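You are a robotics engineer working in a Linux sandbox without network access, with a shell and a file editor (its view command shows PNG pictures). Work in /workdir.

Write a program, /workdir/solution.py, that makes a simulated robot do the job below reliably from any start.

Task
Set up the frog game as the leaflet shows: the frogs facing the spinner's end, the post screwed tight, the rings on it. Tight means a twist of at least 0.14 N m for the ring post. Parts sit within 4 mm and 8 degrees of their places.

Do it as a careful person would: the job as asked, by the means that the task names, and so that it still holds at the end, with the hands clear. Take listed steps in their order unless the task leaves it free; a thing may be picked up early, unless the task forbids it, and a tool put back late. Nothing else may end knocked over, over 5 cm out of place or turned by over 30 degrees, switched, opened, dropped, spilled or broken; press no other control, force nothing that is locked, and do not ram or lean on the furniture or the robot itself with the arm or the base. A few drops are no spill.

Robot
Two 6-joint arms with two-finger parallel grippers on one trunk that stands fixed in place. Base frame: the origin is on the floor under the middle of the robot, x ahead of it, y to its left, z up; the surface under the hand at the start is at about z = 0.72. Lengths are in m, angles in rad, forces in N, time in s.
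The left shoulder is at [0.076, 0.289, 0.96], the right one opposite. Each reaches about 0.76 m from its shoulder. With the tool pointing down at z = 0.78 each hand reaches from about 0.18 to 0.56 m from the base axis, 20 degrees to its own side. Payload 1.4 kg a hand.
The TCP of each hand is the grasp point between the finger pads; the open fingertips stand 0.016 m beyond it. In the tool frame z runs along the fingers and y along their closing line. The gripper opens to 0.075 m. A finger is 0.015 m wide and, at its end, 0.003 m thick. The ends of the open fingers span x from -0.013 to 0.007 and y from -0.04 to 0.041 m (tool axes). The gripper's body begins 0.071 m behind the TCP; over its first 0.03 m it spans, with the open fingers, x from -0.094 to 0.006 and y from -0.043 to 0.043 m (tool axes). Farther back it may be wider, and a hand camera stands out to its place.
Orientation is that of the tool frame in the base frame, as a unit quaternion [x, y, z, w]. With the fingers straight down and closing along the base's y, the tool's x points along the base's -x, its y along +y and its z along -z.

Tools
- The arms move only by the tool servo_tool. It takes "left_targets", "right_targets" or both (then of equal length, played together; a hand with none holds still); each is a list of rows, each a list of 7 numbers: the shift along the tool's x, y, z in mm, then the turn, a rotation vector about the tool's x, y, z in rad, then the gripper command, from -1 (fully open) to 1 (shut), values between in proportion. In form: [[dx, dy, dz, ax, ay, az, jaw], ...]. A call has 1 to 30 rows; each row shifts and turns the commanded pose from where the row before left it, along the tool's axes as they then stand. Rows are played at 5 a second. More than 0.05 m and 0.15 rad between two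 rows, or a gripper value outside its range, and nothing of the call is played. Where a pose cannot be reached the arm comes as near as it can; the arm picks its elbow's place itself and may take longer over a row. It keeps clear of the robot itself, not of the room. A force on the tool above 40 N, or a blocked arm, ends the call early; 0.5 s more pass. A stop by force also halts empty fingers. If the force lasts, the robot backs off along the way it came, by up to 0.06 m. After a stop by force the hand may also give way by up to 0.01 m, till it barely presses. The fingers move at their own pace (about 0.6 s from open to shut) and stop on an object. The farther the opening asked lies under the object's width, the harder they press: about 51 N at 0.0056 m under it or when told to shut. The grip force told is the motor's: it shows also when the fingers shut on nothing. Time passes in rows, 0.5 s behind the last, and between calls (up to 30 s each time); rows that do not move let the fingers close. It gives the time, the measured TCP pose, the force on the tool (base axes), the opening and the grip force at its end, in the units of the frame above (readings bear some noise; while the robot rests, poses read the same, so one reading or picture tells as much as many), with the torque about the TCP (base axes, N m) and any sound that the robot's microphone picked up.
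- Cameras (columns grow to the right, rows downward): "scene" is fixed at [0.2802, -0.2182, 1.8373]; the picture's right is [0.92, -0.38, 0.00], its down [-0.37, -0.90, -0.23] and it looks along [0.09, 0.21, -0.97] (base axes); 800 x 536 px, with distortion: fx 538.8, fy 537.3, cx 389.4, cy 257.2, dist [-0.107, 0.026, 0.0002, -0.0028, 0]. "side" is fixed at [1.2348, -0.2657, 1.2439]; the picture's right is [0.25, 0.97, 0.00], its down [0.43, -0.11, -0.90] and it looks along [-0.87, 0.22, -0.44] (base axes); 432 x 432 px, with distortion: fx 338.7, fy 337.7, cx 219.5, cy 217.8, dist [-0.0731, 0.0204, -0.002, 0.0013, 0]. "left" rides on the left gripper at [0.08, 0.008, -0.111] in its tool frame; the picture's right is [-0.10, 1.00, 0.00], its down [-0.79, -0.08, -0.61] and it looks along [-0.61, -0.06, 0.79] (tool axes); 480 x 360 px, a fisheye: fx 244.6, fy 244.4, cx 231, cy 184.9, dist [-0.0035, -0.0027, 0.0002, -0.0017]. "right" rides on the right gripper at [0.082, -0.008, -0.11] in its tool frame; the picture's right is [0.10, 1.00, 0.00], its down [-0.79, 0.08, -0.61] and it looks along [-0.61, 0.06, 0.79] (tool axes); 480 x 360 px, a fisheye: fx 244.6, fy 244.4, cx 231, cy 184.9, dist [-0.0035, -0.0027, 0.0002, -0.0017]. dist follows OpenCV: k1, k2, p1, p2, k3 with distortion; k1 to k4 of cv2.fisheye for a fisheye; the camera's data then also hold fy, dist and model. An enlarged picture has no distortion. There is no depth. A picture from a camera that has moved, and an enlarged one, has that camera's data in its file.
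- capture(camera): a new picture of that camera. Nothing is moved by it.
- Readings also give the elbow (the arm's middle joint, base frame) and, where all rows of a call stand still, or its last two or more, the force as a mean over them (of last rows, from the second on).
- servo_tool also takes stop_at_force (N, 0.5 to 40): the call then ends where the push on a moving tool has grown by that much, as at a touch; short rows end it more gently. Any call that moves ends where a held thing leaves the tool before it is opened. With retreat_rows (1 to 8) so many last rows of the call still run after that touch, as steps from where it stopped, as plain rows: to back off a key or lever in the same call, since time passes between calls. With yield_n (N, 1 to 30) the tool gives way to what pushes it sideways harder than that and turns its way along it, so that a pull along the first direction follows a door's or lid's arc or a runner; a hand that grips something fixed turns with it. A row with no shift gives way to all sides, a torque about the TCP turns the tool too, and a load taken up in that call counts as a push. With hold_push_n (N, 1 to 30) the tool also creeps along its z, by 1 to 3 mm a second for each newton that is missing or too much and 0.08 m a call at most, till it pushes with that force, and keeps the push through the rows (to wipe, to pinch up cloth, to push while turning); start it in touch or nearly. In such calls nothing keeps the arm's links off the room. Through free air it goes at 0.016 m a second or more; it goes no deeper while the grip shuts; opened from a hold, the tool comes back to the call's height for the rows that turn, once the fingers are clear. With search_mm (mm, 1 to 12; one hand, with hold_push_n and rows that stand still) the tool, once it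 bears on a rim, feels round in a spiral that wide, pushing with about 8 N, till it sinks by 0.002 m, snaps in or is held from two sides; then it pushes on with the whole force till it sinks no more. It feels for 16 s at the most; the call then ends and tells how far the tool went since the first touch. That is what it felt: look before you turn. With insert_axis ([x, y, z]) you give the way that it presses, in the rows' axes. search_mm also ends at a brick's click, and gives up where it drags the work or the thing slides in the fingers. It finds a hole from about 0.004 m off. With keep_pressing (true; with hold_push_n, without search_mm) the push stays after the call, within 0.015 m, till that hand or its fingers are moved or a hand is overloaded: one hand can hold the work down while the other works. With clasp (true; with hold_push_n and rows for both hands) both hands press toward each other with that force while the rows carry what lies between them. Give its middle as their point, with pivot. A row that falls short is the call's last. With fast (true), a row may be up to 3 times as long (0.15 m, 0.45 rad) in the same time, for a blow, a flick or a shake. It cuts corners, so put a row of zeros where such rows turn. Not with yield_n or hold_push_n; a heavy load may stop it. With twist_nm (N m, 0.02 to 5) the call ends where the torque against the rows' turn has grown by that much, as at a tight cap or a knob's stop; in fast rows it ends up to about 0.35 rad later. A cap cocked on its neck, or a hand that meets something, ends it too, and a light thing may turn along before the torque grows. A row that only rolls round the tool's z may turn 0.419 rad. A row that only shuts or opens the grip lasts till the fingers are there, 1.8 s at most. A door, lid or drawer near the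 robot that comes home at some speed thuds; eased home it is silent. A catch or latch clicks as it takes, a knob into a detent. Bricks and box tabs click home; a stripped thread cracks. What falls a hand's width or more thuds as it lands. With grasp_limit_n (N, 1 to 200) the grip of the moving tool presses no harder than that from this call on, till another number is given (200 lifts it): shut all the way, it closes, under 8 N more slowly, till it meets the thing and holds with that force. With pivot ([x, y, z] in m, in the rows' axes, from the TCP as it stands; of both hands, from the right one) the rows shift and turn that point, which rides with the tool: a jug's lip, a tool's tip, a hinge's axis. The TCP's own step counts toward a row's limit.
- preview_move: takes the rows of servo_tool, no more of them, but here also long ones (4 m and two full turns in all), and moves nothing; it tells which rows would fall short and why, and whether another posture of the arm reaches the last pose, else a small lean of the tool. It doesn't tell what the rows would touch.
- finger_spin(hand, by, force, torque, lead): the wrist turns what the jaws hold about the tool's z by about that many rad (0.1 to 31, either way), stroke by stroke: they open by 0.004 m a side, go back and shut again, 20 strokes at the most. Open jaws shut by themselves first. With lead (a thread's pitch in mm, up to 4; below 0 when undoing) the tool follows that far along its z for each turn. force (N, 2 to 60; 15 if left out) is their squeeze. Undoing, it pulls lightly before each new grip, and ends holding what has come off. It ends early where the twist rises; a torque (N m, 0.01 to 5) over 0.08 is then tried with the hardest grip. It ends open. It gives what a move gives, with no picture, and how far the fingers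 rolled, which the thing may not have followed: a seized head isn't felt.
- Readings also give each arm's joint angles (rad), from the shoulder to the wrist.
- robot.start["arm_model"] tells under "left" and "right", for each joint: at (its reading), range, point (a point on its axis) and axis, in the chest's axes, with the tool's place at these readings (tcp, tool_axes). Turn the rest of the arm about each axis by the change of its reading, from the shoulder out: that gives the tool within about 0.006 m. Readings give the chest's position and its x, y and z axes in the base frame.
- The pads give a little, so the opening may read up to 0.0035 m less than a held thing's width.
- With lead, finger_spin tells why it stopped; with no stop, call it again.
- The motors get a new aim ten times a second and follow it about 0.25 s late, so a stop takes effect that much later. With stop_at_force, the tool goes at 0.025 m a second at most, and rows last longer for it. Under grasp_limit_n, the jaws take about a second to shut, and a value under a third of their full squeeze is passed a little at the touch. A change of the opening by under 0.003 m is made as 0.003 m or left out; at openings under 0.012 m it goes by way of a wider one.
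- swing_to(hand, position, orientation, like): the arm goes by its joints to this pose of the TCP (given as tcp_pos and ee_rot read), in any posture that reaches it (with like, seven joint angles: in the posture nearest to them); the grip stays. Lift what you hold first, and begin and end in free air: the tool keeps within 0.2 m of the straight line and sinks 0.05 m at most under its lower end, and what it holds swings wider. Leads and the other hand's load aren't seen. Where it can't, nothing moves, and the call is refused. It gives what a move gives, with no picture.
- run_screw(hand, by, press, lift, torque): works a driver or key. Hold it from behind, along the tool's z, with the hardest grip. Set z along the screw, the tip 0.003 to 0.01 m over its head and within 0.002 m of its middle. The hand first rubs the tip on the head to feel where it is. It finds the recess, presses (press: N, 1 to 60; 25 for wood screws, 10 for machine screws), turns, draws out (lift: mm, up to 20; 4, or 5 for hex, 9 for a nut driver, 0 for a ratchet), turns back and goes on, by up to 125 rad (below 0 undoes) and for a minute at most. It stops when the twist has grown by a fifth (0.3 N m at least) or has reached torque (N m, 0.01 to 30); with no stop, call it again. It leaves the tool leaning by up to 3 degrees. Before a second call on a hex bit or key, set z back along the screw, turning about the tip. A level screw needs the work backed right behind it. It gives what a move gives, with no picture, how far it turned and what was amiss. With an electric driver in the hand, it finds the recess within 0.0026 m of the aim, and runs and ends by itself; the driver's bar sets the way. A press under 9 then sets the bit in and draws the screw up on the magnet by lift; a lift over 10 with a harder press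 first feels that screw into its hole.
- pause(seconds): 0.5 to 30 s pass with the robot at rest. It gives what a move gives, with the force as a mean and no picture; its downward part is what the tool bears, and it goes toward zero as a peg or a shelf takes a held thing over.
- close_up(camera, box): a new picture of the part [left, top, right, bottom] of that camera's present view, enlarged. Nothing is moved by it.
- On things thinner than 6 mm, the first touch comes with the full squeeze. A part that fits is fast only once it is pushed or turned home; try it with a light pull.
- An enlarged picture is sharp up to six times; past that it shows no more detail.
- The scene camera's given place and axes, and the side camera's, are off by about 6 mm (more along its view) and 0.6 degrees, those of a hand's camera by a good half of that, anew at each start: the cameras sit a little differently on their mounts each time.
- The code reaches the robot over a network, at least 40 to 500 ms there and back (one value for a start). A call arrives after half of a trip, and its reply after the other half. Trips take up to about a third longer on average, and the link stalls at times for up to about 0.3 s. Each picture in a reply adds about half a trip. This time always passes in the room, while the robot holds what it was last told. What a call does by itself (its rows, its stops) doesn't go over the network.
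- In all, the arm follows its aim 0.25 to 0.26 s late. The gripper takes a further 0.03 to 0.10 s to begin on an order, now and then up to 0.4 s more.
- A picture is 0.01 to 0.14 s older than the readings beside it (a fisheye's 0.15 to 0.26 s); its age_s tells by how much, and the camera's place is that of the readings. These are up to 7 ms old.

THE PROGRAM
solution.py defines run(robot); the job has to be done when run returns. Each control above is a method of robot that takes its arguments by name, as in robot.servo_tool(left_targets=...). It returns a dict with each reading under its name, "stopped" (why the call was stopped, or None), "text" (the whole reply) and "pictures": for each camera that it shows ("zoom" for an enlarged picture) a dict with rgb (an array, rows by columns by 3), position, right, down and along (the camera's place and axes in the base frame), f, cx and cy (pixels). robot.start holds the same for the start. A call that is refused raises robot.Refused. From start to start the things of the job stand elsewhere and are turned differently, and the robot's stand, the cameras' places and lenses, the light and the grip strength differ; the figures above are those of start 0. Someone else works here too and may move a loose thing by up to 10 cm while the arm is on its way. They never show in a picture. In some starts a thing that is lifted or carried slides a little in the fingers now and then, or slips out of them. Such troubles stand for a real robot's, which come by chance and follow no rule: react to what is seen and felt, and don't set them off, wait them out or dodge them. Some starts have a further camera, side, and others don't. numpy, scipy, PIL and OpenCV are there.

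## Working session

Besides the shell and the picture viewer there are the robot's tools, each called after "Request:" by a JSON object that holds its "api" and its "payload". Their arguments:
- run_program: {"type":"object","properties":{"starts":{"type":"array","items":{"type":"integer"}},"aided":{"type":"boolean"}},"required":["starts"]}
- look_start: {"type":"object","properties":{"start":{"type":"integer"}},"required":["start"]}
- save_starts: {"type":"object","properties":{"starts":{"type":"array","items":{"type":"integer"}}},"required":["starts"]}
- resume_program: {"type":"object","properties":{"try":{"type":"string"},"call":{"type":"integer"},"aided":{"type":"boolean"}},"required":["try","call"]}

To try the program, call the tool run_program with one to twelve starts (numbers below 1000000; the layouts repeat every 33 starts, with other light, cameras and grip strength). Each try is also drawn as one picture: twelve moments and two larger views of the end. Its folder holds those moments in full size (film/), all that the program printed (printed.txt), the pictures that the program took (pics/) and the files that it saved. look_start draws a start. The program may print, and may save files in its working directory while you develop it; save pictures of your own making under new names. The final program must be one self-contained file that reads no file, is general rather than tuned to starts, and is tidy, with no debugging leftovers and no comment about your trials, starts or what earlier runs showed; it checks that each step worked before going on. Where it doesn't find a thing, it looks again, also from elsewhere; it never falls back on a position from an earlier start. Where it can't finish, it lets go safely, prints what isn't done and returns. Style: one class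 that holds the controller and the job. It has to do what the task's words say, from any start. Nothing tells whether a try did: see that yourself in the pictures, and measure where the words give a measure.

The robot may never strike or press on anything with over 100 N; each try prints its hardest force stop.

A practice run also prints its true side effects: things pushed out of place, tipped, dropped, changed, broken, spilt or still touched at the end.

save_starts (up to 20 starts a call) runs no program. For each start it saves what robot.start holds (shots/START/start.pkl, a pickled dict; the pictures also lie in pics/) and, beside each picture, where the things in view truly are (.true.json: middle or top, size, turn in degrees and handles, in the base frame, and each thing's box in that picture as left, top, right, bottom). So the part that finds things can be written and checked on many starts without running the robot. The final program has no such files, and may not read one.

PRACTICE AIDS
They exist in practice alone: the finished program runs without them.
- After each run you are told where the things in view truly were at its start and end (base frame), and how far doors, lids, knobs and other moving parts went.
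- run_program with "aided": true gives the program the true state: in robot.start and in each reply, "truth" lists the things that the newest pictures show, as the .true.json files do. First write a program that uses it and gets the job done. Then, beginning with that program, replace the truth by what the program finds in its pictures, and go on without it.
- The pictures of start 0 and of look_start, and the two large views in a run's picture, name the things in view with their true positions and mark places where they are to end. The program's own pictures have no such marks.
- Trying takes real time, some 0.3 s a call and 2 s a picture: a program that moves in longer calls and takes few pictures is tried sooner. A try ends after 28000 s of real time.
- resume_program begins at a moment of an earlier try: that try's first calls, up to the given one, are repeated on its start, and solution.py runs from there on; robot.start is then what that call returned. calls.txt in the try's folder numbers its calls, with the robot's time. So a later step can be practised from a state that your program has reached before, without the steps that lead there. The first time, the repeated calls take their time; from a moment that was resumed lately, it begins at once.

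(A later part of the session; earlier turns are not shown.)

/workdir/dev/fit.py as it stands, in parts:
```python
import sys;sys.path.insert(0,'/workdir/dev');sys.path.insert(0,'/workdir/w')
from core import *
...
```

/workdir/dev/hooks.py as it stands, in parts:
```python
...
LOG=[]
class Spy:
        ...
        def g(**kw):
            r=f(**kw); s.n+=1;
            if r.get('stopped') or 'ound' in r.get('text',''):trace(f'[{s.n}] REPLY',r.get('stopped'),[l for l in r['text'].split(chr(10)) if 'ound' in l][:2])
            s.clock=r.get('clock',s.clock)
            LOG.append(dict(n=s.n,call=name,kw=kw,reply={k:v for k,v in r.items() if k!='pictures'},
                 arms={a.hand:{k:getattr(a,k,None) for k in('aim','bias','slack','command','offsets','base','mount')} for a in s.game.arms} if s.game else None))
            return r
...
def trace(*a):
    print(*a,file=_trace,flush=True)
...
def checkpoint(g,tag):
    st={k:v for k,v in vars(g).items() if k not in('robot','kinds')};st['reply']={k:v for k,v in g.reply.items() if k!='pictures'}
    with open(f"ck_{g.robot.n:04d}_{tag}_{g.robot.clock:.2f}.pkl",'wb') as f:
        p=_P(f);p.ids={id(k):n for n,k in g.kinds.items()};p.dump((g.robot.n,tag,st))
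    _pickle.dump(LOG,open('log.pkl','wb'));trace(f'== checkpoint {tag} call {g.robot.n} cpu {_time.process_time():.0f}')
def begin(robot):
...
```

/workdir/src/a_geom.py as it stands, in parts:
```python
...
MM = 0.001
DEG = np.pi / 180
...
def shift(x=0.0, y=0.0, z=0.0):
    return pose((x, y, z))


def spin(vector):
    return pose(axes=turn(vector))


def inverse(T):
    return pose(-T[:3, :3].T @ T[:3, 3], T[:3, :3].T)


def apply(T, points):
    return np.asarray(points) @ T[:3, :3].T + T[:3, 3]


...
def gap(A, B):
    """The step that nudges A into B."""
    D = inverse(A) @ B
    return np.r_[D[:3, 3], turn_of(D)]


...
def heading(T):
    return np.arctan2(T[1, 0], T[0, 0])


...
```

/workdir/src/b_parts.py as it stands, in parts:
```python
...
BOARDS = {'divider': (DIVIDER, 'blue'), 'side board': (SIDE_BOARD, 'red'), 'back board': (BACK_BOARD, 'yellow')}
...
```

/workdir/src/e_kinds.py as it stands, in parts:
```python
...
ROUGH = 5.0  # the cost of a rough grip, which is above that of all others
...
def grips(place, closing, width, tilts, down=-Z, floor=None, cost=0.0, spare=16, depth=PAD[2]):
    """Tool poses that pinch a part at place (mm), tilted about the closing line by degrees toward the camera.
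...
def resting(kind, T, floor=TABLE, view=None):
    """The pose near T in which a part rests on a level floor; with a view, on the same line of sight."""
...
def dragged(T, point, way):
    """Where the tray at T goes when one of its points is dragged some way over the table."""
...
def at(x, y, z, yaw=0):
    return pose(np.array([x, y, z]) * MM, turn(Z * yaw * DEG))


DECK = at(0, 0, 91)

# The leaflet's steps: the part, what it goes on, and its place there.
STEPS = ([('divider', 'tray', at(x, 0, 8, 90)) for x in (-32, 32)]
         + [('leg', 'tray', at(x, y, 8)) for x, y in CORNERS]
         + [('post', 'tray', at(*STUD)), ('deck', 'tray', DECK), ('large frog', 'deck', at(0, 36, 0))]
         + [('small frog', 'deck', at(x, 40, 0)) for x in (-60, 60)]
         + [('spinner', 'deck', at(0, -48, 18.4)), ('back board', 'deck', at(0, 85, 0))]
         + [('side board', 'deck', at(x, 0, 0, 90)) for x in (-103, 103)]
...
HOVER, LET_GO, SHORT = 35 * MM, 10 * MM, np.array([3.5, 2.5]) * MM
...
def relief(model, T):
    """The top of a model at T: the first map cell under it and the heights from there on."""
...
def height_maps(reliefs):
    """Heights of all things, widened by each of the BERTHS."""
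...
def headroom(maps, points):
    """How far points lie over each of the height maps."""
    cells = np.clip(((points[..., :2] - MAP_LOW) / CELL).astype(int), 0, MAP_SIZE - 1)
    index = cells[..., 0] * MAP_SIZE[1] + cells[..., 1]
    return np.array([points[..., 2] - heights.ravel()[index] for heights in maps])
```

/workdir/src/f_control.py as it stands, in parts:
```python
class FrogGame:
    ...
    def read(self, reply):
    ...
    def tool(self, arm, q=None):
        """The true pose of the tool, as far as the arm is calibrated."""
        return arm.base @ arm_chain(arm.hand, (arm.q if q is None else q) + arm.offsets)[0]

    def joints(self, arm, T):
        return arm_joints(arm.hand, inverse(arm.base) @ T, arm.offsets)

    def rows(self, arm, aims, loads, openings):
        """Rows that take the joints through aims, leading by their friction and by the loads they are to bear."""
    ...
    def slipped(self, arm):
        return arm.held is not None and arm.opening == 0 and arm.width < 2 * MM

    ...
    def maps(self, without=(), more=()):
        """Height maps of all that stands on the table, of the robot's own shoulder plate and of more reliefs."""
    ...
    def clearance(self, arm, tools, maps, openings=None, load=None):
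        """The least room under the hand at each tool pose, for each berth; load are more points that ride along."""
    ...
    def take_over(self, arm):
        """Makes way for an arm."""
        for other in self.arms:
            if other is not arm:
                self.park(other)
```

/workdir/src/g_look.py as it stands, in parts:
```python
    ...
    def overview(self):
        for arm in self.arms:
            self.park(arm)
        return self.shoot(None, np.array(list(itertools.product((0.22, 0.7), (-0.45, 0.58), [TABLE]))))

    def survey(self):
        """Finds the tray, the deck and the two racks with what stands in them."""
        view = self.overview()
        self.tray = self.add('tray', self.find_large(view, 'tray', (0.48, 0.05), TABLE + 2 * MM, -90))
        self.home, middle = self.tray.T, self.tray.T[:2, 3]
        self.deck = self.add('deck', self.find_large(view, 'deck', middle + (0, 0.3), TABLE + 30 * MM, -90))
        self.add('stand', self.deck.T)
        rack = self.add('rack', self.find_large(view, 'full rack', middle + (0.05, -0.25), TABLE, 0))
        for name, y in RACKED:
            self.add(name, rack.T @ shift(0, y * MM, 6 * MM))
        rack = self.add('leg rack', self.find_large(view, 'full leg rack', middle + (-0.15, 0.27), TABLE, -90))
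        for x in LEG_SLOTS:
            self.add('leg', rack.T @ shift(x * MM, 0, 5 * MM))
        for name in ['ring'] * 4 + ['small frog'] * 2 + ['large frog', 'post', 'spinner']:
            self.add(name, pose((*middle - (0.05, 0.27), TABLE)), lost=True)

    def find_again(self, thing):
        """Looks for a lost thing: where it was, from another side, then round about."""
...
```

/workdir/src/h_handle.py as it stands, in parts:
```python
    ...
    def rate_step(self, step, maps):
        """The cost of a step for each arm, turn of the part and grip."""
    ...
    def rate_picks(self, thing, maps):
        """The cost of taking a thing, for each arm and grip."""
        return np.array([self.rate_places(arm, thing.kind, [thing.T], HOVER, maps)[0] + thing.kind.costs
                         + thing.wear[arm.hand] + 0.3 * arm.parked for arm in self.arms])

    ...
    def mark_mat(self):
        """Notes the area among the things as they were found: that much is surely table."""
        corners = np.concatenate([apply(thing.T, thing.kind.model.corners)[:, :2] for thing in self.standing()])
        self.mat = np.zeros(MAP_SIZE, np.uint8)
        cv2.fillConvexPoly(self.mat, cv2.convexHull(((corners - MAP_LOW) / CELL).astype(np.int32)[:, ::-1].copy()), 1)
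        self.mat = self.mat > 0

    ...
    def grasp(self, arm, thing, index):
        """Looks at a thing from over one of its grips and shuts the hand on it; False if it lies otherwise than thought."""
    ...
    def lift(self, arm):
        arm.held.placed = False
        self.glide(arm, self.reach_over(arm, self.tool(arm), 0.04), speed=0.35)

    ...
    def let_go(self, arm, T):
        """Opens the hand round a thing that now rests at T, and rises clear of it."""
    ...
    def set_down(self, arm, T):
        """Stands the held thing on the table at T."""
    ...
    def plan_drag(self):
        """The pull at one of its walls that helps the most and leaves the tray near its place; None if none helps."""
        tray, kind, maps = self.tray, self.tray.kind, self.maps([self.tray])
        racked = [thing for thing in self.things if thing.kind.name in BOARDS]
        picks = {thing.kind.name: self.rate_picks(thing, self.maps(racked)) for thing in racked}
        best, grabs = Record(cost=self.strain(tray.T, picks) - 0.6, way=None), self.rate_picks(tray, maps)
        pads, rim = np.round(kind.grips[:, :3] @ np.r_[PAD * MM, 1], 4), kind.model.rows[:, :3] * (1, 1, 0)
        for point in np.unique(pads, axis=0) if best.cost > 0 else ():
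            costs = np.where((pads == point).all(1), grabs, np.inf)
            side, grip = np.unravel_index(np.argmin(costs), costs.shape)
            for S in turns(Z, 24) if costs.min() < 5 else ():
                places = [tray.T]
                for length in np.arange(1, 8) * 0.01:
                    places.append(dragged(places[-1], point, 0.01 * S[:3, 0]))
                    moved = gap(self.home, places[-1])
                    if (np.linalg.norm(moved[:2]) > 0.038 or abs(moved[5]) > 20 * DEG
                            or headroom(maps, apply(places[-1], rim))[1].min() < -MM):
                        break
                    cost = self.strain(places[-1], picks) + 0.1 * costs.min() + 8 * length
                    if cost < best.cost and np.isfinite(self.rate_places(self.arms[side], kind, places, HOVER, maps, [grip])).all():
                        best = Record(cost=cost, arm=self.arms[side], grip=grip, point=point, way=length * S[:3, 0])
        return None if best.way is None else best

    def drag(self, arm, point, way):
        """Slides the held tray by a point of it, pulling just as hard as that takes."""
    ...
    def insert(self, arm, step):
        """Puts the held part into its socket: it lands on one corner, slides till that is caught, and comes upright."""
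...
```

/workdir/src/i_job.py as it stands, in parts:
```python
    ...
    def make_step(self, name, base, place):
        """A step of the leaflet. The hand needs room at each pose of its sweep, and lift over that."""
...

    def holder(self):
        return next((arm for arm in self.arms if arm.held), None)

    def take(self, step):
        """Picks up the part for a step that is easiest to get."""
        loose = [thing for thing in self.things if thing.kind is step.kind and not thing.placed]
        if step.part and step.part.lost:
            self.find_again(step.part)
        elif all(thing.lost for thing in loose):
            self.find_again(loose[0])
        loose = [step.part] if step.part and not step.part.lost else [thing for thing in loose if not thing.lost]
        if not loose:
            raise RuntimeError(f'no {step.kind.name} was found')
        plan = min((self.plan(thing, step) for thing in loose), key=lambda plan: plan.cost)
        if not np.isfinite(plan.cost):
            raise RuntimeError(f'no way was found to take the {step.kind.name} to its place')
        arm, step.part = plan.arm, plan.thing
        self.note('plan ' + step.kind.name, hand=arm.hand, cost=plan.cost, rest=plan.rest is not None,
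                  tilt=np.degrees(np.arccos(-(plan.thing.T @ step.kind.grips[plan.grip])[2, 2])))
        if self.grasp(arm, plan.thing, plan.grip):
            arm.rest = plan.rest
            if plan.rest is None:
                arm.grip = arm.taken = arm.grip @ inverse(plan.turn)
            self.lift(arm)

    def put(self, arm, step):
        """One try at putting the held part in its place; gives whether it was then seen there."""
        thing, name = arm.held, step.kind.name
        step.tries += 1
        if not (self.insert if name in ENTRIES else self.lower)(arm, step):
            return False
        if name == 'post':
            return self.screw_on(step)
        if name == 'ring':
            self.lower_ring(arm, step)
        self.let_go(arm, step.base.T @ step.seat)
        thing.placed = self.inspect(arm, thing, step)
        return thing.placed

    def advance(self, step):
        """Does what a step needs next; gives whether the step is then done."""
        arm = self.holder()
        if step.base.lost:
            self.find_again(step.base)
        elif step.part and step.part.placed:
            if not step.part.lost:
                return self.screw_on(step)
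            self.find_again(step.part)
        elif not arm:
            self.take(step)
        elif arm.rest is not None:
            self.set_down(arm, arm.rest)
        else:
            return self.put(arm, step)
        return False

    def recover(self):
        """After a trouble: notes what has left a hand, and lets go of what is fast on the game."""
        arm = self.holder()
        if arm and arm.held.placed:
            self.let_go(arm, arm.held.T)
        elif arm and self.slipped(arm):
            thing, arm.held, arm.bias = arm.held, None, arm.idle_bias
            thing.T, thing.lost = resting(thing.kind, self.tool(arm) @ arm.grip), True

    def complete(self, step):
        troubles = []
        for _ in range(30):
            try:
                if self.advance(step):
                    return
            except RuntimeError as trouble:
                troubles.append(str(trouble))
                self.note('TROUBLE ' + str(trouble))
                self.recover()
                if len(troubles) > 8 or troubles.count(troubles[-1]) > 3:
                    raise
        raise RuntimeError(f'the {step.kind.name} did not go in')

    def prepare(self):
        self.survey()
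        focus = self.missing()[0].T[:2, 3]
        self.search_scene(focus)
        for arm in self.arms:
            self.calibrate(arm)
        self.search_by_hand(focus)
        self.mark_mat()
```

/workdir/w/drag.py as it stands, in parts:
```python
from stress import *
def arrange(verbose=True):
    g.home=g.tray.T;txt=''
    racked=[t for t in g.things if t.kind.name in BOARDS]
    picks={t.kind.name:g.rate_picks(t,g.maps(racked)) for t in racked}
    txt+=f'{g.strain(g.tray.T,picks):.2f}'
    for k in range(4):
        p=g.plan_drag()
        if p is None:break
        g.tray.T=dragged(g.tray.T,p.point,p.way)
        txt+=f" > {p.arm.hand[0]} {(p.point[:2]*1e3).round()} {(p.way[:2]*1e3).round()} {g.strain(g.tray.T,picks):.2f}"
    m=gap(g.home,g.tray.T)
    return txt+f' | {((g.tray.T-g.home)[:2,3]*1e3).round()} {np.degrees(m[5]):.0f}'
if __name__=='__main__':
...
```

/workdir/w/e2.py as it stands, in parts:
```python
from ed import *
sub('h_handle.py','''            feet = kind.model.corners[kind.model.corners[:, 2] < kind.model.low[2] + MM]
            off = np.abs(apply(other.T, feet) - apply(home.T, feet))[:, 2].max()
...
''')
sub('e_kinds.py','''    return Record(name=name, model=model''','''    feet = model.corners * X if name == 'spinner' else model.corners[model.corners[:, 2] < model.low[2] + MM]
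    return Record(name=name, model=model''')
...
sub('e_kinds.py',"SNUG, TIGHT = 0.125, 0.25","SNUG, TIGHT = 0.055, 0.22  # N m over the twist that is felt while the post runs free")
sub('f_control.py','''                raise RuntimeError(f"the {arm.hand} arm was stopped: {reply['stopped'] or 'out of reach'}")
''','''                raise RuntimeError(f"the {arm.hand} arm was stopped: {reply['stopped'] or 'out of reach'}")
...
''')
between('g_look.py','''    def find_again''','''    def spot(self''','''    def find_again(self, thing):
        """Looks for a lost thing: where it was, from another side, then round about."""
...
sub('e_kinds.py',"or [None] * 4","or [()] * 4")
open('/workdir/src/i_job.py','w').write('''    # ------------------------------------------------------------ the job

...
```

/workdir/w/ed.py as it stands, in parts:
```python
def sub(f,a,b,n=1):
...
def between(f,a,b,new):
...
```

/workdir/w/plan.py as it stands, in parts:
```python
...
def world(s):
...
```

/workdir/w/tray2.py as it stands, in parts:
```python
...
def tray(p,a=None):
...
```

```bash
cd /workdir && cat > w/dbg2.py <<'E'
from drag import *
def parts(T,picks):
    o=[]
    for name,base,place in (s for s in STEPS if s[0] in BOARDS):
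        kind=g.kinds[name];b=(np.inf,'')
        goals = shift(z=0.025) @ T @ (DECK if base == 'deck' else np.eye(4)) @ place @ kind.symmetry
        for arm,costs in zip(g.arms,picks[name]):
            ok=np.isfinite(costs)
            if not ok.any():continue
            tools=goals[:,None]@kind.grips[ok];room=g.joints(arm,tools)[1]
            c=costs[ok]+2*(1+tools[...,2,2])+0.2/np.maximum(room,0.1)+20*np.maximum(0.1-room,0)
            i=np.unravel_index(np.argmin(c),c.shape)
            if c[i]<b[0]:b=(c[i],f'{arm.hand[0]}{c[i]:.1f}/{np.degrees(np.arccos(-tools[i][2,2])):.0f}/{room[i]:.2f}')
        o.append(b[1])
    return ' '.join(o)
world(int(sys.argv[1]));maps=g.maps([g.tray]);rim=g.tray.kind.model.rows[:,:3]*(1,1,0)
racked=[t for t in g.things if t.kind.name in BOARDS]
picks={t.kind.name:g.rate_picks(t,g.maps(racked)) for t in racked}
print({k:[np.isfinite(c).sum() for c in v] for k,v in picks.items()})
for dx,dy in ((0,0),(-37,0),(-30,-20),(-30,20)):
  for yaw in (5,0,-5,-10,-15):
    T=shift(dx*MM,dy*MM)@g.tray.T@spin(Z*yaw*DEG)
    print(dx,dy,yaw,'free' if headroom(maps,apply(T,rim))[1].min()>-MM else 'HIT ',parts(T,picks))
E
python3 w/dbg2.py 7
```

```text
{'divider': [np.int64(7), np.int64(28)], 'side board': [np.int64(0), np.int64(22)], 'back board': [np.int64(0), np.int64(45)]}
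0 0 5 free l3.1/58/0.68 r2.5/42/0.28 r16.2/74/-0.44 r14.2/66/-0.38 r2.2/42/0.34
0 0 0 free l3.1/58/0.66 r2.7/42/0.24 r10.5/74/-0.15 r18.9/66/-0.61 r2.2/42/0.33
0 0 -5 free l3.1/58/0.65 r2.9/50/0.22 r6.0/74/0.08 r23.8/66/-0.85 r2.2/42/0.31
0 0 -10 free l3.1/58/0.66 l3.1/58/0.72 r4.5/74/0.20 r28.9/66/-1.11 r2.3/42/0.28
0 0 -15 free l3.1/58/0.66 l3.1/58/0.69 r3.9/58/0.19 r34.4/66/-1.38 r2.4/42/0.24
-37 0 5 free r3.0/50/0.23 r2.3/42/0.29 r9.1/74/-0.08 r10.7/66/-0.20 r2.0/34/0.32
-37 0 0 free l3.2/42/0.56 r2.4/42/0.26 r4.8/74/0.15 r15.5/66/-0.44 r2.0/34/0.32
-37 0 -5 free l3.2/42/0.55 r2.6/42/0.22 r4.2/66/0.15 r20.6/66/-0.69 r2.0/34/0.30
-37 0 -10 free l3.2/58/0.50 r2.8/42/0.20 r3.7/58/0.24 r25.9/66/-0.96 r2.1/34/0.28
-37 0 -15 free l3.2/58/0.51 l3.2/58/0.54 r3.3/50/0.22 r31.6/66/-1.24 r2.1/34/0.26
-30 -20 5 HIT  r2.8/42/0.20 r2.2/34/0.31 r9.1/74/-0.08 r8.3/66/-0.08 r1.9/34/0.35
-30 -20 0 free r3.1/50/0.22 r2.3/42/0.31 r4.8/74/0.15 r11.7/66/-0.25 r1.9/34/0.35
-30 -20 -5 free l3.2/58/0.57 r2.4/42/0.27 r4.2/66/0.15 r16.7/66/-0.50 r2.0/34/0.34
-30 -20 -10 free l3.2/58/0.56 r2.6/42/0.23 r3.7/58/0.24 r21.9/66/-0.76 r2.0/34/0.32
-30 -20 -15 free l3.2/58/0.56 r2.8/42/0.20 r3.3/50/0.23 r27.5/66/-1.04 r2.0/34/0.30
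-30 20 5 free l3.2/42/0.58 r2.5/42/0.28 r11.2/74/-0.18 r15.8/66/-0.45 r2.1/34/0.26
-30 20 0 free l3.2/42/0.55 r2.7/42/0.23 r6.4/74/0.06 r20.6/66/-0.69 r2.2/34/0.25
-30 20 -5 free l3.2/58/0.50 r2.9/50/0.21 r4.6/74/0.19 r25.6/66/-0.95 r2.2/34/0.23
-30 20 -10 free l3.2/58/0.51 l3.2/58/0.56 r3.9/58/0.18 r31.0/66/-1.21 r2.3/42/0.28
-30 20 -15 free l3.2/58/0.52 l3.2/58/0.53 r3.6/58/0.22 r36.7/66/-1.50 r2.4/42/0.24
```

```bash
cd /workdir && cat > /tmp/e5.py <<'E'
import sys;sys.path.insert(0,'/workdir/w')
from ed import *
H='h_handle.py';G='g_look.py';K='e_kinds.py';C='f_control.py';J='i_job.py'
sub(H,"""        racked = [thing for thing in self.things if thing.kind.name in BOARDS]
        picks = {thing.kind.name: self.rate_picks(thing, self.maps(racked)) for thing in racked}
""","""        picks = {name: np.min([self.rate_picks(board, self.maps([board])) for board in self.loose(name)], axis=0)
                 for name in BOARDS}
""")
between(J,"    def holder(self):","    def put(self",'''    def holder(self):
        return next((arm for arm in self.arms if arm.held), None)

    def loose(self, name):
        return [thing for thing in self.things if thing.kind.name == name and not thing.placed]

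    def pick_up(self, plan):
        self.note('plan ' + plan.thing.kind.name, hand=plan.arm.hand, cost=plan.cost, rest=plan.rest is not None,
                  tilt=np.degrees(np.arccos(-(plan.thing.T @ plan.thing.kind.grips[plan.grip])[2, 2])), rough=plan.thing.kind.costs[plan.grip] >= ROUGH)
        arm = plan.arm
        if self.grasp(arm, plan.thing, plan.grip):
            arm.rest = plan.rest
            if plan.rest is None:
                arm.grip = arm.taken = arm.grip @ inverse(plan.turn)
            self.lift(arm)

    def take(self, step):
        """Picks up the part for a step that is easiest to get."""
        loose = self.loose(step.kind.name)
        if step.part and step.part.lost:
            self.find_again(step.part)
        elif all(thing.lost for thing in loose):
            self.find_again(loose[0])
        loose = [step.part] if step.part and not step.part.lost else [thing for thing in loose if not thing.lost]
        if not loose:
            raise RuntimeError(f'no {step.kind.name} was found')
        plan = min((self.plan(thing, step) for thing in loose), key=lambda plan: plan.cost)
        if not np.isfinite(plan.cost):
            raise RuntimeError(f'no way was found to take the {step.kind.name} to its place')
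        step.part = plan.thing
        self.pick_up(plan)

    def plan_rescue(self):
        """A plan to fetch a loose part that the game would shield once it stands; None if there is no such part."""
        deck = self.tray.T @ DECK
        game = [relief(self.deck.kind.model, deck)] + [relief(self.kinds[name].model, deck @ place)
                                                       for name, base, place in STEPS if base == 'deck']
        for name in SMALL_PARTS[1:]:
            for thing in (thing for thing in self.loose(name) if not thing.lost):
                now, later = [self.rate_picks(thing, self.maps([thing], more)).min() for more in ((), game)]
                if later > now + 4:
                    plan = self.plan(thing, self.make_step(*next(row for row in STEPS if row[0] == name)), game)
                    if np.isfinite(plan.cost):
                        return plan

    def clear_back(self):
        """Does what is next needed to fetch such parts; gives whether none is left."""
        arm = self.holder()
        plan = None if arm else self.plan_rescue()
        if arm:
            self.set_down(arm, arm.rest)
        elif plan:
            self.pick_up(plan)
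        return not (arm or plan)

    def place_tray(self):
        """Drags the tray once, if the boards could not be put in well as it stands; gives whether it stands well."""
        if self.tray.lost:
            self.find_again(self.tray)
        pull = self.plan_drag()
        if pull:
            self.note('pull', hand=pull.arm.hand, point=pull.point / MM, way=pull.way / MM, cost=pull.cost)
        if pull and self.grasp(pull.arm, self.tray, pull.grip):
            self.drag(pull.arm, pull.point, pull.way)
            self.find_again(self.tray)
            self.note('dragged', moved=gap(self.home, self.tray.T) / ([MM] * 3 + [DEG] * 3))
        return pull is None

''')
between(J,"    def recover(self):","    def prepare(self):",'''    def recover(self):
        """After a trouble: notes what has left a hand, and lets go of what is fast on the game."""
        self.read(self.robot.pause(seconds=1))
        arm = self.holder()
        if arm and arm.held.placed:
            self.let_go(arm, arm.held.T)
        elif arm and self.slipped(arm):
            thing, arm.held, arm.bias = arm.held, None, arm.idle_bias
            thing.T, thing.lost = resting(thing.kind, self.tool(arm) @ arm.grip), True

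    def persist(self, action, *arguments):
        """Repeats an action till it reports that it is done, and gets over the troubles that come up."""
        troubles = []
        for _ in range(30):
            try:
                if action(*arguments):
                    return
            except RuntimeError as trouble:
                troubles.append(str(trouble))
                self.note('TROUBLE ' + str(trouble))
                self.recover()
                if len(troubles) > 8 or troubles.count(troubles[-1]) > 3:
                    raise
        raise RuntimeError('many tries have failed')

    def complete(self, row):
        if not self.deck.placed:
            self.persist(self.clear_back)
        self.persist(self.advance, self.make_step(*row))

''')
sub(J,"        self.mark_mat()\n","        self.mark_mat()\n")
sub(J,"""        elif arm.rest is not None:
            self.set_down(arm, arm.rest)
        else:
""","""        elif arm.rest is not None:
            self.set_down(arm, arm.rest)
        else:
            self.take_over(arm)
""")
sub(G,"for name in ['ring'] * 4 + ['small frog'] * 2 + ['large frog', 'post', 'spinner']:","for name in (name for name, _, _ in STEPS if name in SMALL_PARTS):")
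sub(K,"DECK = at(0, 0, 91)\n","DECK = at(0, 0, 91)\nSMALL_PARTS = ('post', 'large frog', 'small frog', 'spinner', 'ring')\n")
E
python3 /tmp/e5.py && cat > dev/p3.py <<'E'
STOP=19
def run(robot):
    g,tag=begin(robot)
    try:
        if tag is None:g.prepare();tag=-1;checkpoint(g,-1)
        if tag==-1:g.persist(g.place_tray);tag=0;checkpoint(g,0)
        for k in range(tag,STOP):
            g.complete(STEPS[k]);checkpoint(g,k+1)
        print('DONE')
    except Exception as e:
        print('FAILED',e);trace(_tb.format_exc())
    finally:_pickle.dump(LOG,open('log.pkl','wb'))
    g.note('end',g.overview())
E
python3 build.py p3 && cat > w/full.py <<'E'
from stress import *
def tilt(p):return np.degrees(np.arccos(-(p.thing.T@p.thing.kind.grips[p.grip])[2,2]))
def full(s):
    t0=time.time();g.home=g.tray.T;out=[f'{(g.tray.T[:2,3]*1e3).round()}'];bad=0
    for k in range(4):
        p=g.plan_drag()
        if p is None:break
        g.tray.T=dragged(g.tray.T,p.point,p.way);out.append(f"DRAG{p.arm.hand[0]}{np.linalg.norm(p.way)*1e3:.0f}")
    if k:out.append(f'{((g.tray.T-g.home)[:2,3]*1e3).round()} {np.degrees(gap(g.home,g.tray.T)[5]):.0f}')
    for i,row in enumerate(STEPS):
        for _ in range(5 if not g.deck.placed else 0):
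            p=g.plan_rescue()
            if p is None:break
            out.append(f'RESCUE {p.thing.kind.name}');p.thing.T=p.rest
        step=g.make_step(*row);txt='';loose=g.loose(row[0])
        if not loose:continue
        for k in range(4):
            plan=min((g.plan(t,step) for t in loose),key=lambda p:p.cost)
            if not np.isfinite(plan.cost):
                maps=g.maps([plan.thing]);bad+=1
                txt+='['+''.join(a.hand[0] for a,p in zip(g.arms,g.rate_picks(plan.thing,maps)) if np.isfinite(p).any())+''.join(a.hand[0].upper() for a,p in zip(g.arms,g.rate_step(step,maps)) if np.isfinite(p).any())+f' {(apply(plan.thing.T,step.kind.middle)[:2]*1e3).round()}]';break
            txt+=f"{plan.arm.hand[0]}{plan.cost:.0f}/{tilt(plan):.0f}"+'R'*int(step.kind.costs[plan.grip]>=ROUGH)
            if plan.rest is None:break
            plan.thing.T=plan.rest;txt+='>';loose=[plan.thing]
        if plan.cost>4.5 or 'R' in txt or '-v' in sys.argv:out.append(row[0][:2]+':'+txt)
        plan.thing.T=step.base.T@step.seat;plan.thing.placed=True
    print(s,'BAD' if bad else 'ok',f'{time.time()-t0:.0f}s',' '.join(out),flush=True)
if __name__=='__main__':
    for s in eval(sys.argv[2]):
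        (world if sys.argv[1]=='real' else random_world)(s);full(s)
E
export OMP_NUM_THREADS=1 OPENBLAS_NUM_THREADS=1; (python3 w/full.py real "range(0,12,2)" -v & python3 w/full.py real "range(1,12,2)" -v; wait)
```

```text
2251 lines
1 ok 19s [442.  60.] di:r2/34 di:r2/26 le:l1/6 le:r2/42 le:l1/10 le:l1/2 po:r5/48>r1/0 de:l1/10 la:r5/26 sm:l4/10 sm:r3/18 sp:r2/20 ba:r3/58 si:r3/50 si:r1/26 ri:r1/8 ri:r1/8 ri:r1/8
0 ok 24s [457.  -5.] di:r1/26 di:r1/18 le:l1/26 le:r2/34 le:l1/26 le:l1/2 po:r10/19>r5/48>r1/0 de:l1/18 la:r6/26 sm:r3/42 sm:r5/2>r2/18 sp:r2/10 ba:r3/58 si:r2/34 si:r1/18 ri:r1/16 ri:r2/16
3 ok 23s [417. 104.] di:l2/34 di:r1/26 le:l1/6 le:l2/26 le:l1/2 le:l1/6 po:r9/17>r6/48>r1/0 de:l1/10 la:r2/42 sm:l3/6 sm:l5/42 sp:r2/30 ba:r3/50 si:l4/58 si:r1/18 ri:r2/0 ri:r2/0 ri:r2/0
2 ok 31s [515.  89.] DRAGl30 [-29.  -5.] 2 di:r2/42 di:r2/42 le:l1/26 le:l2/42 le:l1/18 le:l1/2 po:r9/3>r6/48>r1/0 de:l1/18 sm:r6/26>l2/34 sp:l3/20 ba:r5/74 si:r4/58 si:r2/34 ri:r1/8 ri:r1/8 ri:r1/8 ri:r2/8
5 BAD 22s [513. 158.] DRAGl50 [-34.   8.] -10 di:l2/34 di:l2/42 le:l1/26 le:l1/26 le:l1/10 le:l1/2 po:[L [ 623. -210.]] de:l1/18 la:r5/26>l1/26 sm:r5/18>l2/26 sm:r3/42 sp:r6/10>l2/40 ba:r4/58 si:l3/50 si:r2/34 ri:r1/8 ri:r1/8 ri:r1/0
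4 ok 32s [493.  97.] DRAGl30 [-23. -19.] 1 di:r2/34 di:r2/34 le:l1/18 le:l2/42 le:l1/18 le:l1/2 po:r9/8>r5/48>r1/0 de:l1/18 la:r3/42 sm:r6/2>l3/42 sm:r7/34 sp:r2/30 ba:r4/74 si:r3/58 si:r2/34 ri:r1/8 ri:r1/8 ri:r1/8 ri:r1/16
7 ok 35s [517. 152.] DRAGl50 [-27.   2.] -11 di:l3/50 di:r3/50 le:l1/26 le:l2/34 le:l1/2 le:l1/2 po:r11/3>l8/48>l3/0 de:l1/18 la:l1/26 sm:l4/34 sm:r5/6>l2/18 sp:r10/26R>l2/10 ba:r4/58 si:l4/58 si:r2/34 ri:r1/8 ri:r1/8 ri:r1/0 ri:r1/0
6 BAD 30s [509.   2.] DRAGr20 [-8. -7.] -4 di:r2/26 di:r2/34 le:l2/34 le:r3/50 le:l2/26 le:l1/2 po:r9/3>r5/48>r1/0 de:l1/26 la:r2/42 sm:l8/18>l2/34 sm:[LR [680. -47.]] sp:r2/20 ba:r4/66 si:r3/50 si:r1/26 ri:r1/8 ri:r2/40 ri:r2/40
9 ok 28s [450.   5.] RESCUE large frog di:r1/26 di:r1/18 le:l1/14 le:r2/42 le:l1/18 le:l1/2 po:r9/8>r6/48>r1/0 de:l1/18 la:l2/26 sm:r6/2>r2/34 sm:r2/18 sp:r2/20 ba:r3/58 si:r2/34 si:r1/18 ri:r1/8 ri:r2/16 ri:r2/16
8 ok 21s [459. 103.] di:l2/26 di:r2/26 le:l1/18 le:l2/34 le:l1/10 le:l1/2 po:r11/33>l6/48>l1/0 de:l1/10 la:r3/42 sm:l2/26 sm:r5/2>l2/26 sp:r3/30 ba:r4/66 si:l3/50 si:r1/18 ri:r1/8 ri:r1/16 ri:r2/16
11 ok 28s [568.  -5.] DRAGr50 [-25. -27.] -9 di:r2/42 di:r2/34 le:l2/42 le:l5/2>r2/34 le:l2/34 le:l1/6 po:r10/27>l6/48>r1/0 de:l2/34 la:r6/42 sm:r3/50 sm:r2/34 sp:r3/40 ba:r4/74 si:r3/50 si:r2/42 ri:r2/40 ri:r2/40 ri:r2/40 ri:r2/40
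10 ok 23s [512.  55.] DRAGr30 [-27. -11.] -2 di:r2/34 di:r2/34 le:l1/26 le:l3/50 le:l1/18 le:l1/2 po:r11/19>r6/48>r1/0 de:l1/18 la:r5/42 sm:l3/42 sm:r2/34 sp:r3/40 ba:r4/66 si:r3/58 si:r1/26 ri:r1/8 ri:r2/8 ri:r2/48
```

```bash
cd /workdir && cat > w/dbg.py <<'E'
from stress import *
def why(t):
    k=t.kind;maps=g.maps([t])
    print(k.name,apply(t.T,k.middle)[:2].round(3),'yaw',np.degrees(heading(t.T)).round())
    for a in g.arms:
      tools=t.T@k.grips
      room=np.minimum(g.joints(a,tools)[1],g.joints(a,shift(z=HOVER)@tools)[1])
      cl=g.clearance(a,tools,maps,k.openings)[0];cl0=g.clearance(a,tools,height_maps([]),k.openings)[0]
      for rough in (0,1):
        i=np.flatnonzero(((k.costs>=ROUGH)==rough)&(room>-0.3)&(tools[:,2,2]<-0.1))
        i=i[np.argsort(-np.minimum(room[i]/20,cl[i]))][:5]
        print(' ',a.hand,rough,[f"t{np.degrees(np.arccos(-tools[j,2,2])):.0f} az{np.degrees(np.arctan2(tools[j,1,2],tools[j,0,2])):.0f} w{k.widths[j]*1e3:.0f} room{room[j]:.2f} cl{cl[j]*1e3:.1f}/{cl0[j]*1e3:.1f}" for j in i])
if __name__=='__main__':
    world(5);why([t for t in g.things if t.kind.name=='post'][0])
    world(6);[why(t) for t in g.things if t.kind.name=='small frog' and t.T[0,3]>0.6]
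    g.things=[t for t in g.things if t.kind.name!='divider'];[why(t) for t in g.things if t.kind.name=='small frog' and t.T[0,3]>0.6]
E
python3 w/dbg.py
```

```text
post [ 0.623 -0.21 ] yaw -39.0
  left 0 ['t76 az-18 w12 room-0.28 cl-85.5/-42.3', 't69 az-31 w12 room-0.29 cl-92.3/-44.0', 't72 az-24 w12 room-0.14 cl-96.3/-45.5', 't58 az-39 w12 room-0.25 cl-98.9/-17.6', 't69 az-31 w12 room-0.08 cl-99.1/-46.8']
  left 1 []
  right 0 ['t47 az-3 w12 room0.50 cl-2.1/-2.1', 't23 az1 w12 room0.26 cl-2.4/-0.3', 't30 az58 w12 room0.13 cl-2.5/-2.5', 't31 az38 w12 room0.29 cl-3.1/-3.1', 't48 az30 w12 room0.44 cl-3.8/-3.8']
  right 1 ['t18 az-54 w39 room-0.26 cl-13.9/4.2', 't18 az-24 w39 room-0.09 cl-22.5/4.2', 't18 az-39 w24 room-0.17 cl-35.2/4.2', 't18 az6 w61 room-0.08 cl-44.6/4.2', 't26 az-54 w39 room-0.09 cl-48.9/4.2']
small frog [ 0.68  -0.047] yaw -72.0
  left 0 ['t66 az-72 w34 room-0.24 cl-37.4/-37.4', 't74 az-72 w34 room-0.13 cl-59.6/-59.6', 't74 az18 w30 room-0.28 cl-69.9/-59.6']
  left 1 ['t50 az-27 w45 room-0.14 cl-5.7/2.5', 't50 az-42 w44 room-0.18 cl-5.7/2.5', 't50 az-12 w43 room-0.23 cl-5.7/2.5']
  right 0 ['t42 az18 w30 room-0.03 cl-7.7/6.8', 't50 az18 w30 room0.19 cl-29.4/6.8', 't58 az18 w30 room0.28 cl-52.7/-14.4', 't66 az18 w30 room0.34 cl-75.7/-37.4', 't74 az18 w30 room0.37 cl-97.9/-59.6']
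  right 1 ['t42 az3 w38 room-0.08 cl2.5/2.5', 't50 az-12 w43 room-0.01 cl-5.7/2.5', 't50 az3 w38 room0.15 cl-5.7/2.5', 't42 az33 w38 room-0.08 cl-12.0/2.5', 't42 az18 w30 room-0.03 cl-12.0/2.5']
small frog [ 0.68  -0.047] yaw -72.0
  left 0 ['t66 az-72 w34 room-0.24 cl-37.4/-37.4', 't74 az-72 w34 room-0.13 cl-59.6/-59.6', 't74 az18 w30 room-0.28 cl-69.9/-59.6']
  left 1 ['t50 az-27 w45 room-0.14 cl-5.7/2.5', 't50 az-42 w44 room-0.18 cl-5.7/2.5', 't50 az-12 w43 room-0.23 cl-5.7/2.5']
  right 0 ['t42 az18 w30 room-0.03 cl-7.7/6.8', 't50 az18 w30 room0.19 cl-29.4/6.8', 't58 az18 w30 room0.28 cl-52.7/-14.4', 't66 az18 w30 room0.34 cl-75.7/-37.4', 't74 az18 w30 room0.37 cl-97.9/-59.6']
  right 1 ['t42 az3 w38 room-0.08 cl2.5/2.5', 't50 az-12 w43 room-0.01 cl-5.7/2.5', 't50 az3 w38 room0.15 cl-5.7/2.5', 't50 az63 w45 room-0.13 cl-1.7/2.5', 't42 az48 w43 room-0.15 cl-0.5/2.5']
```

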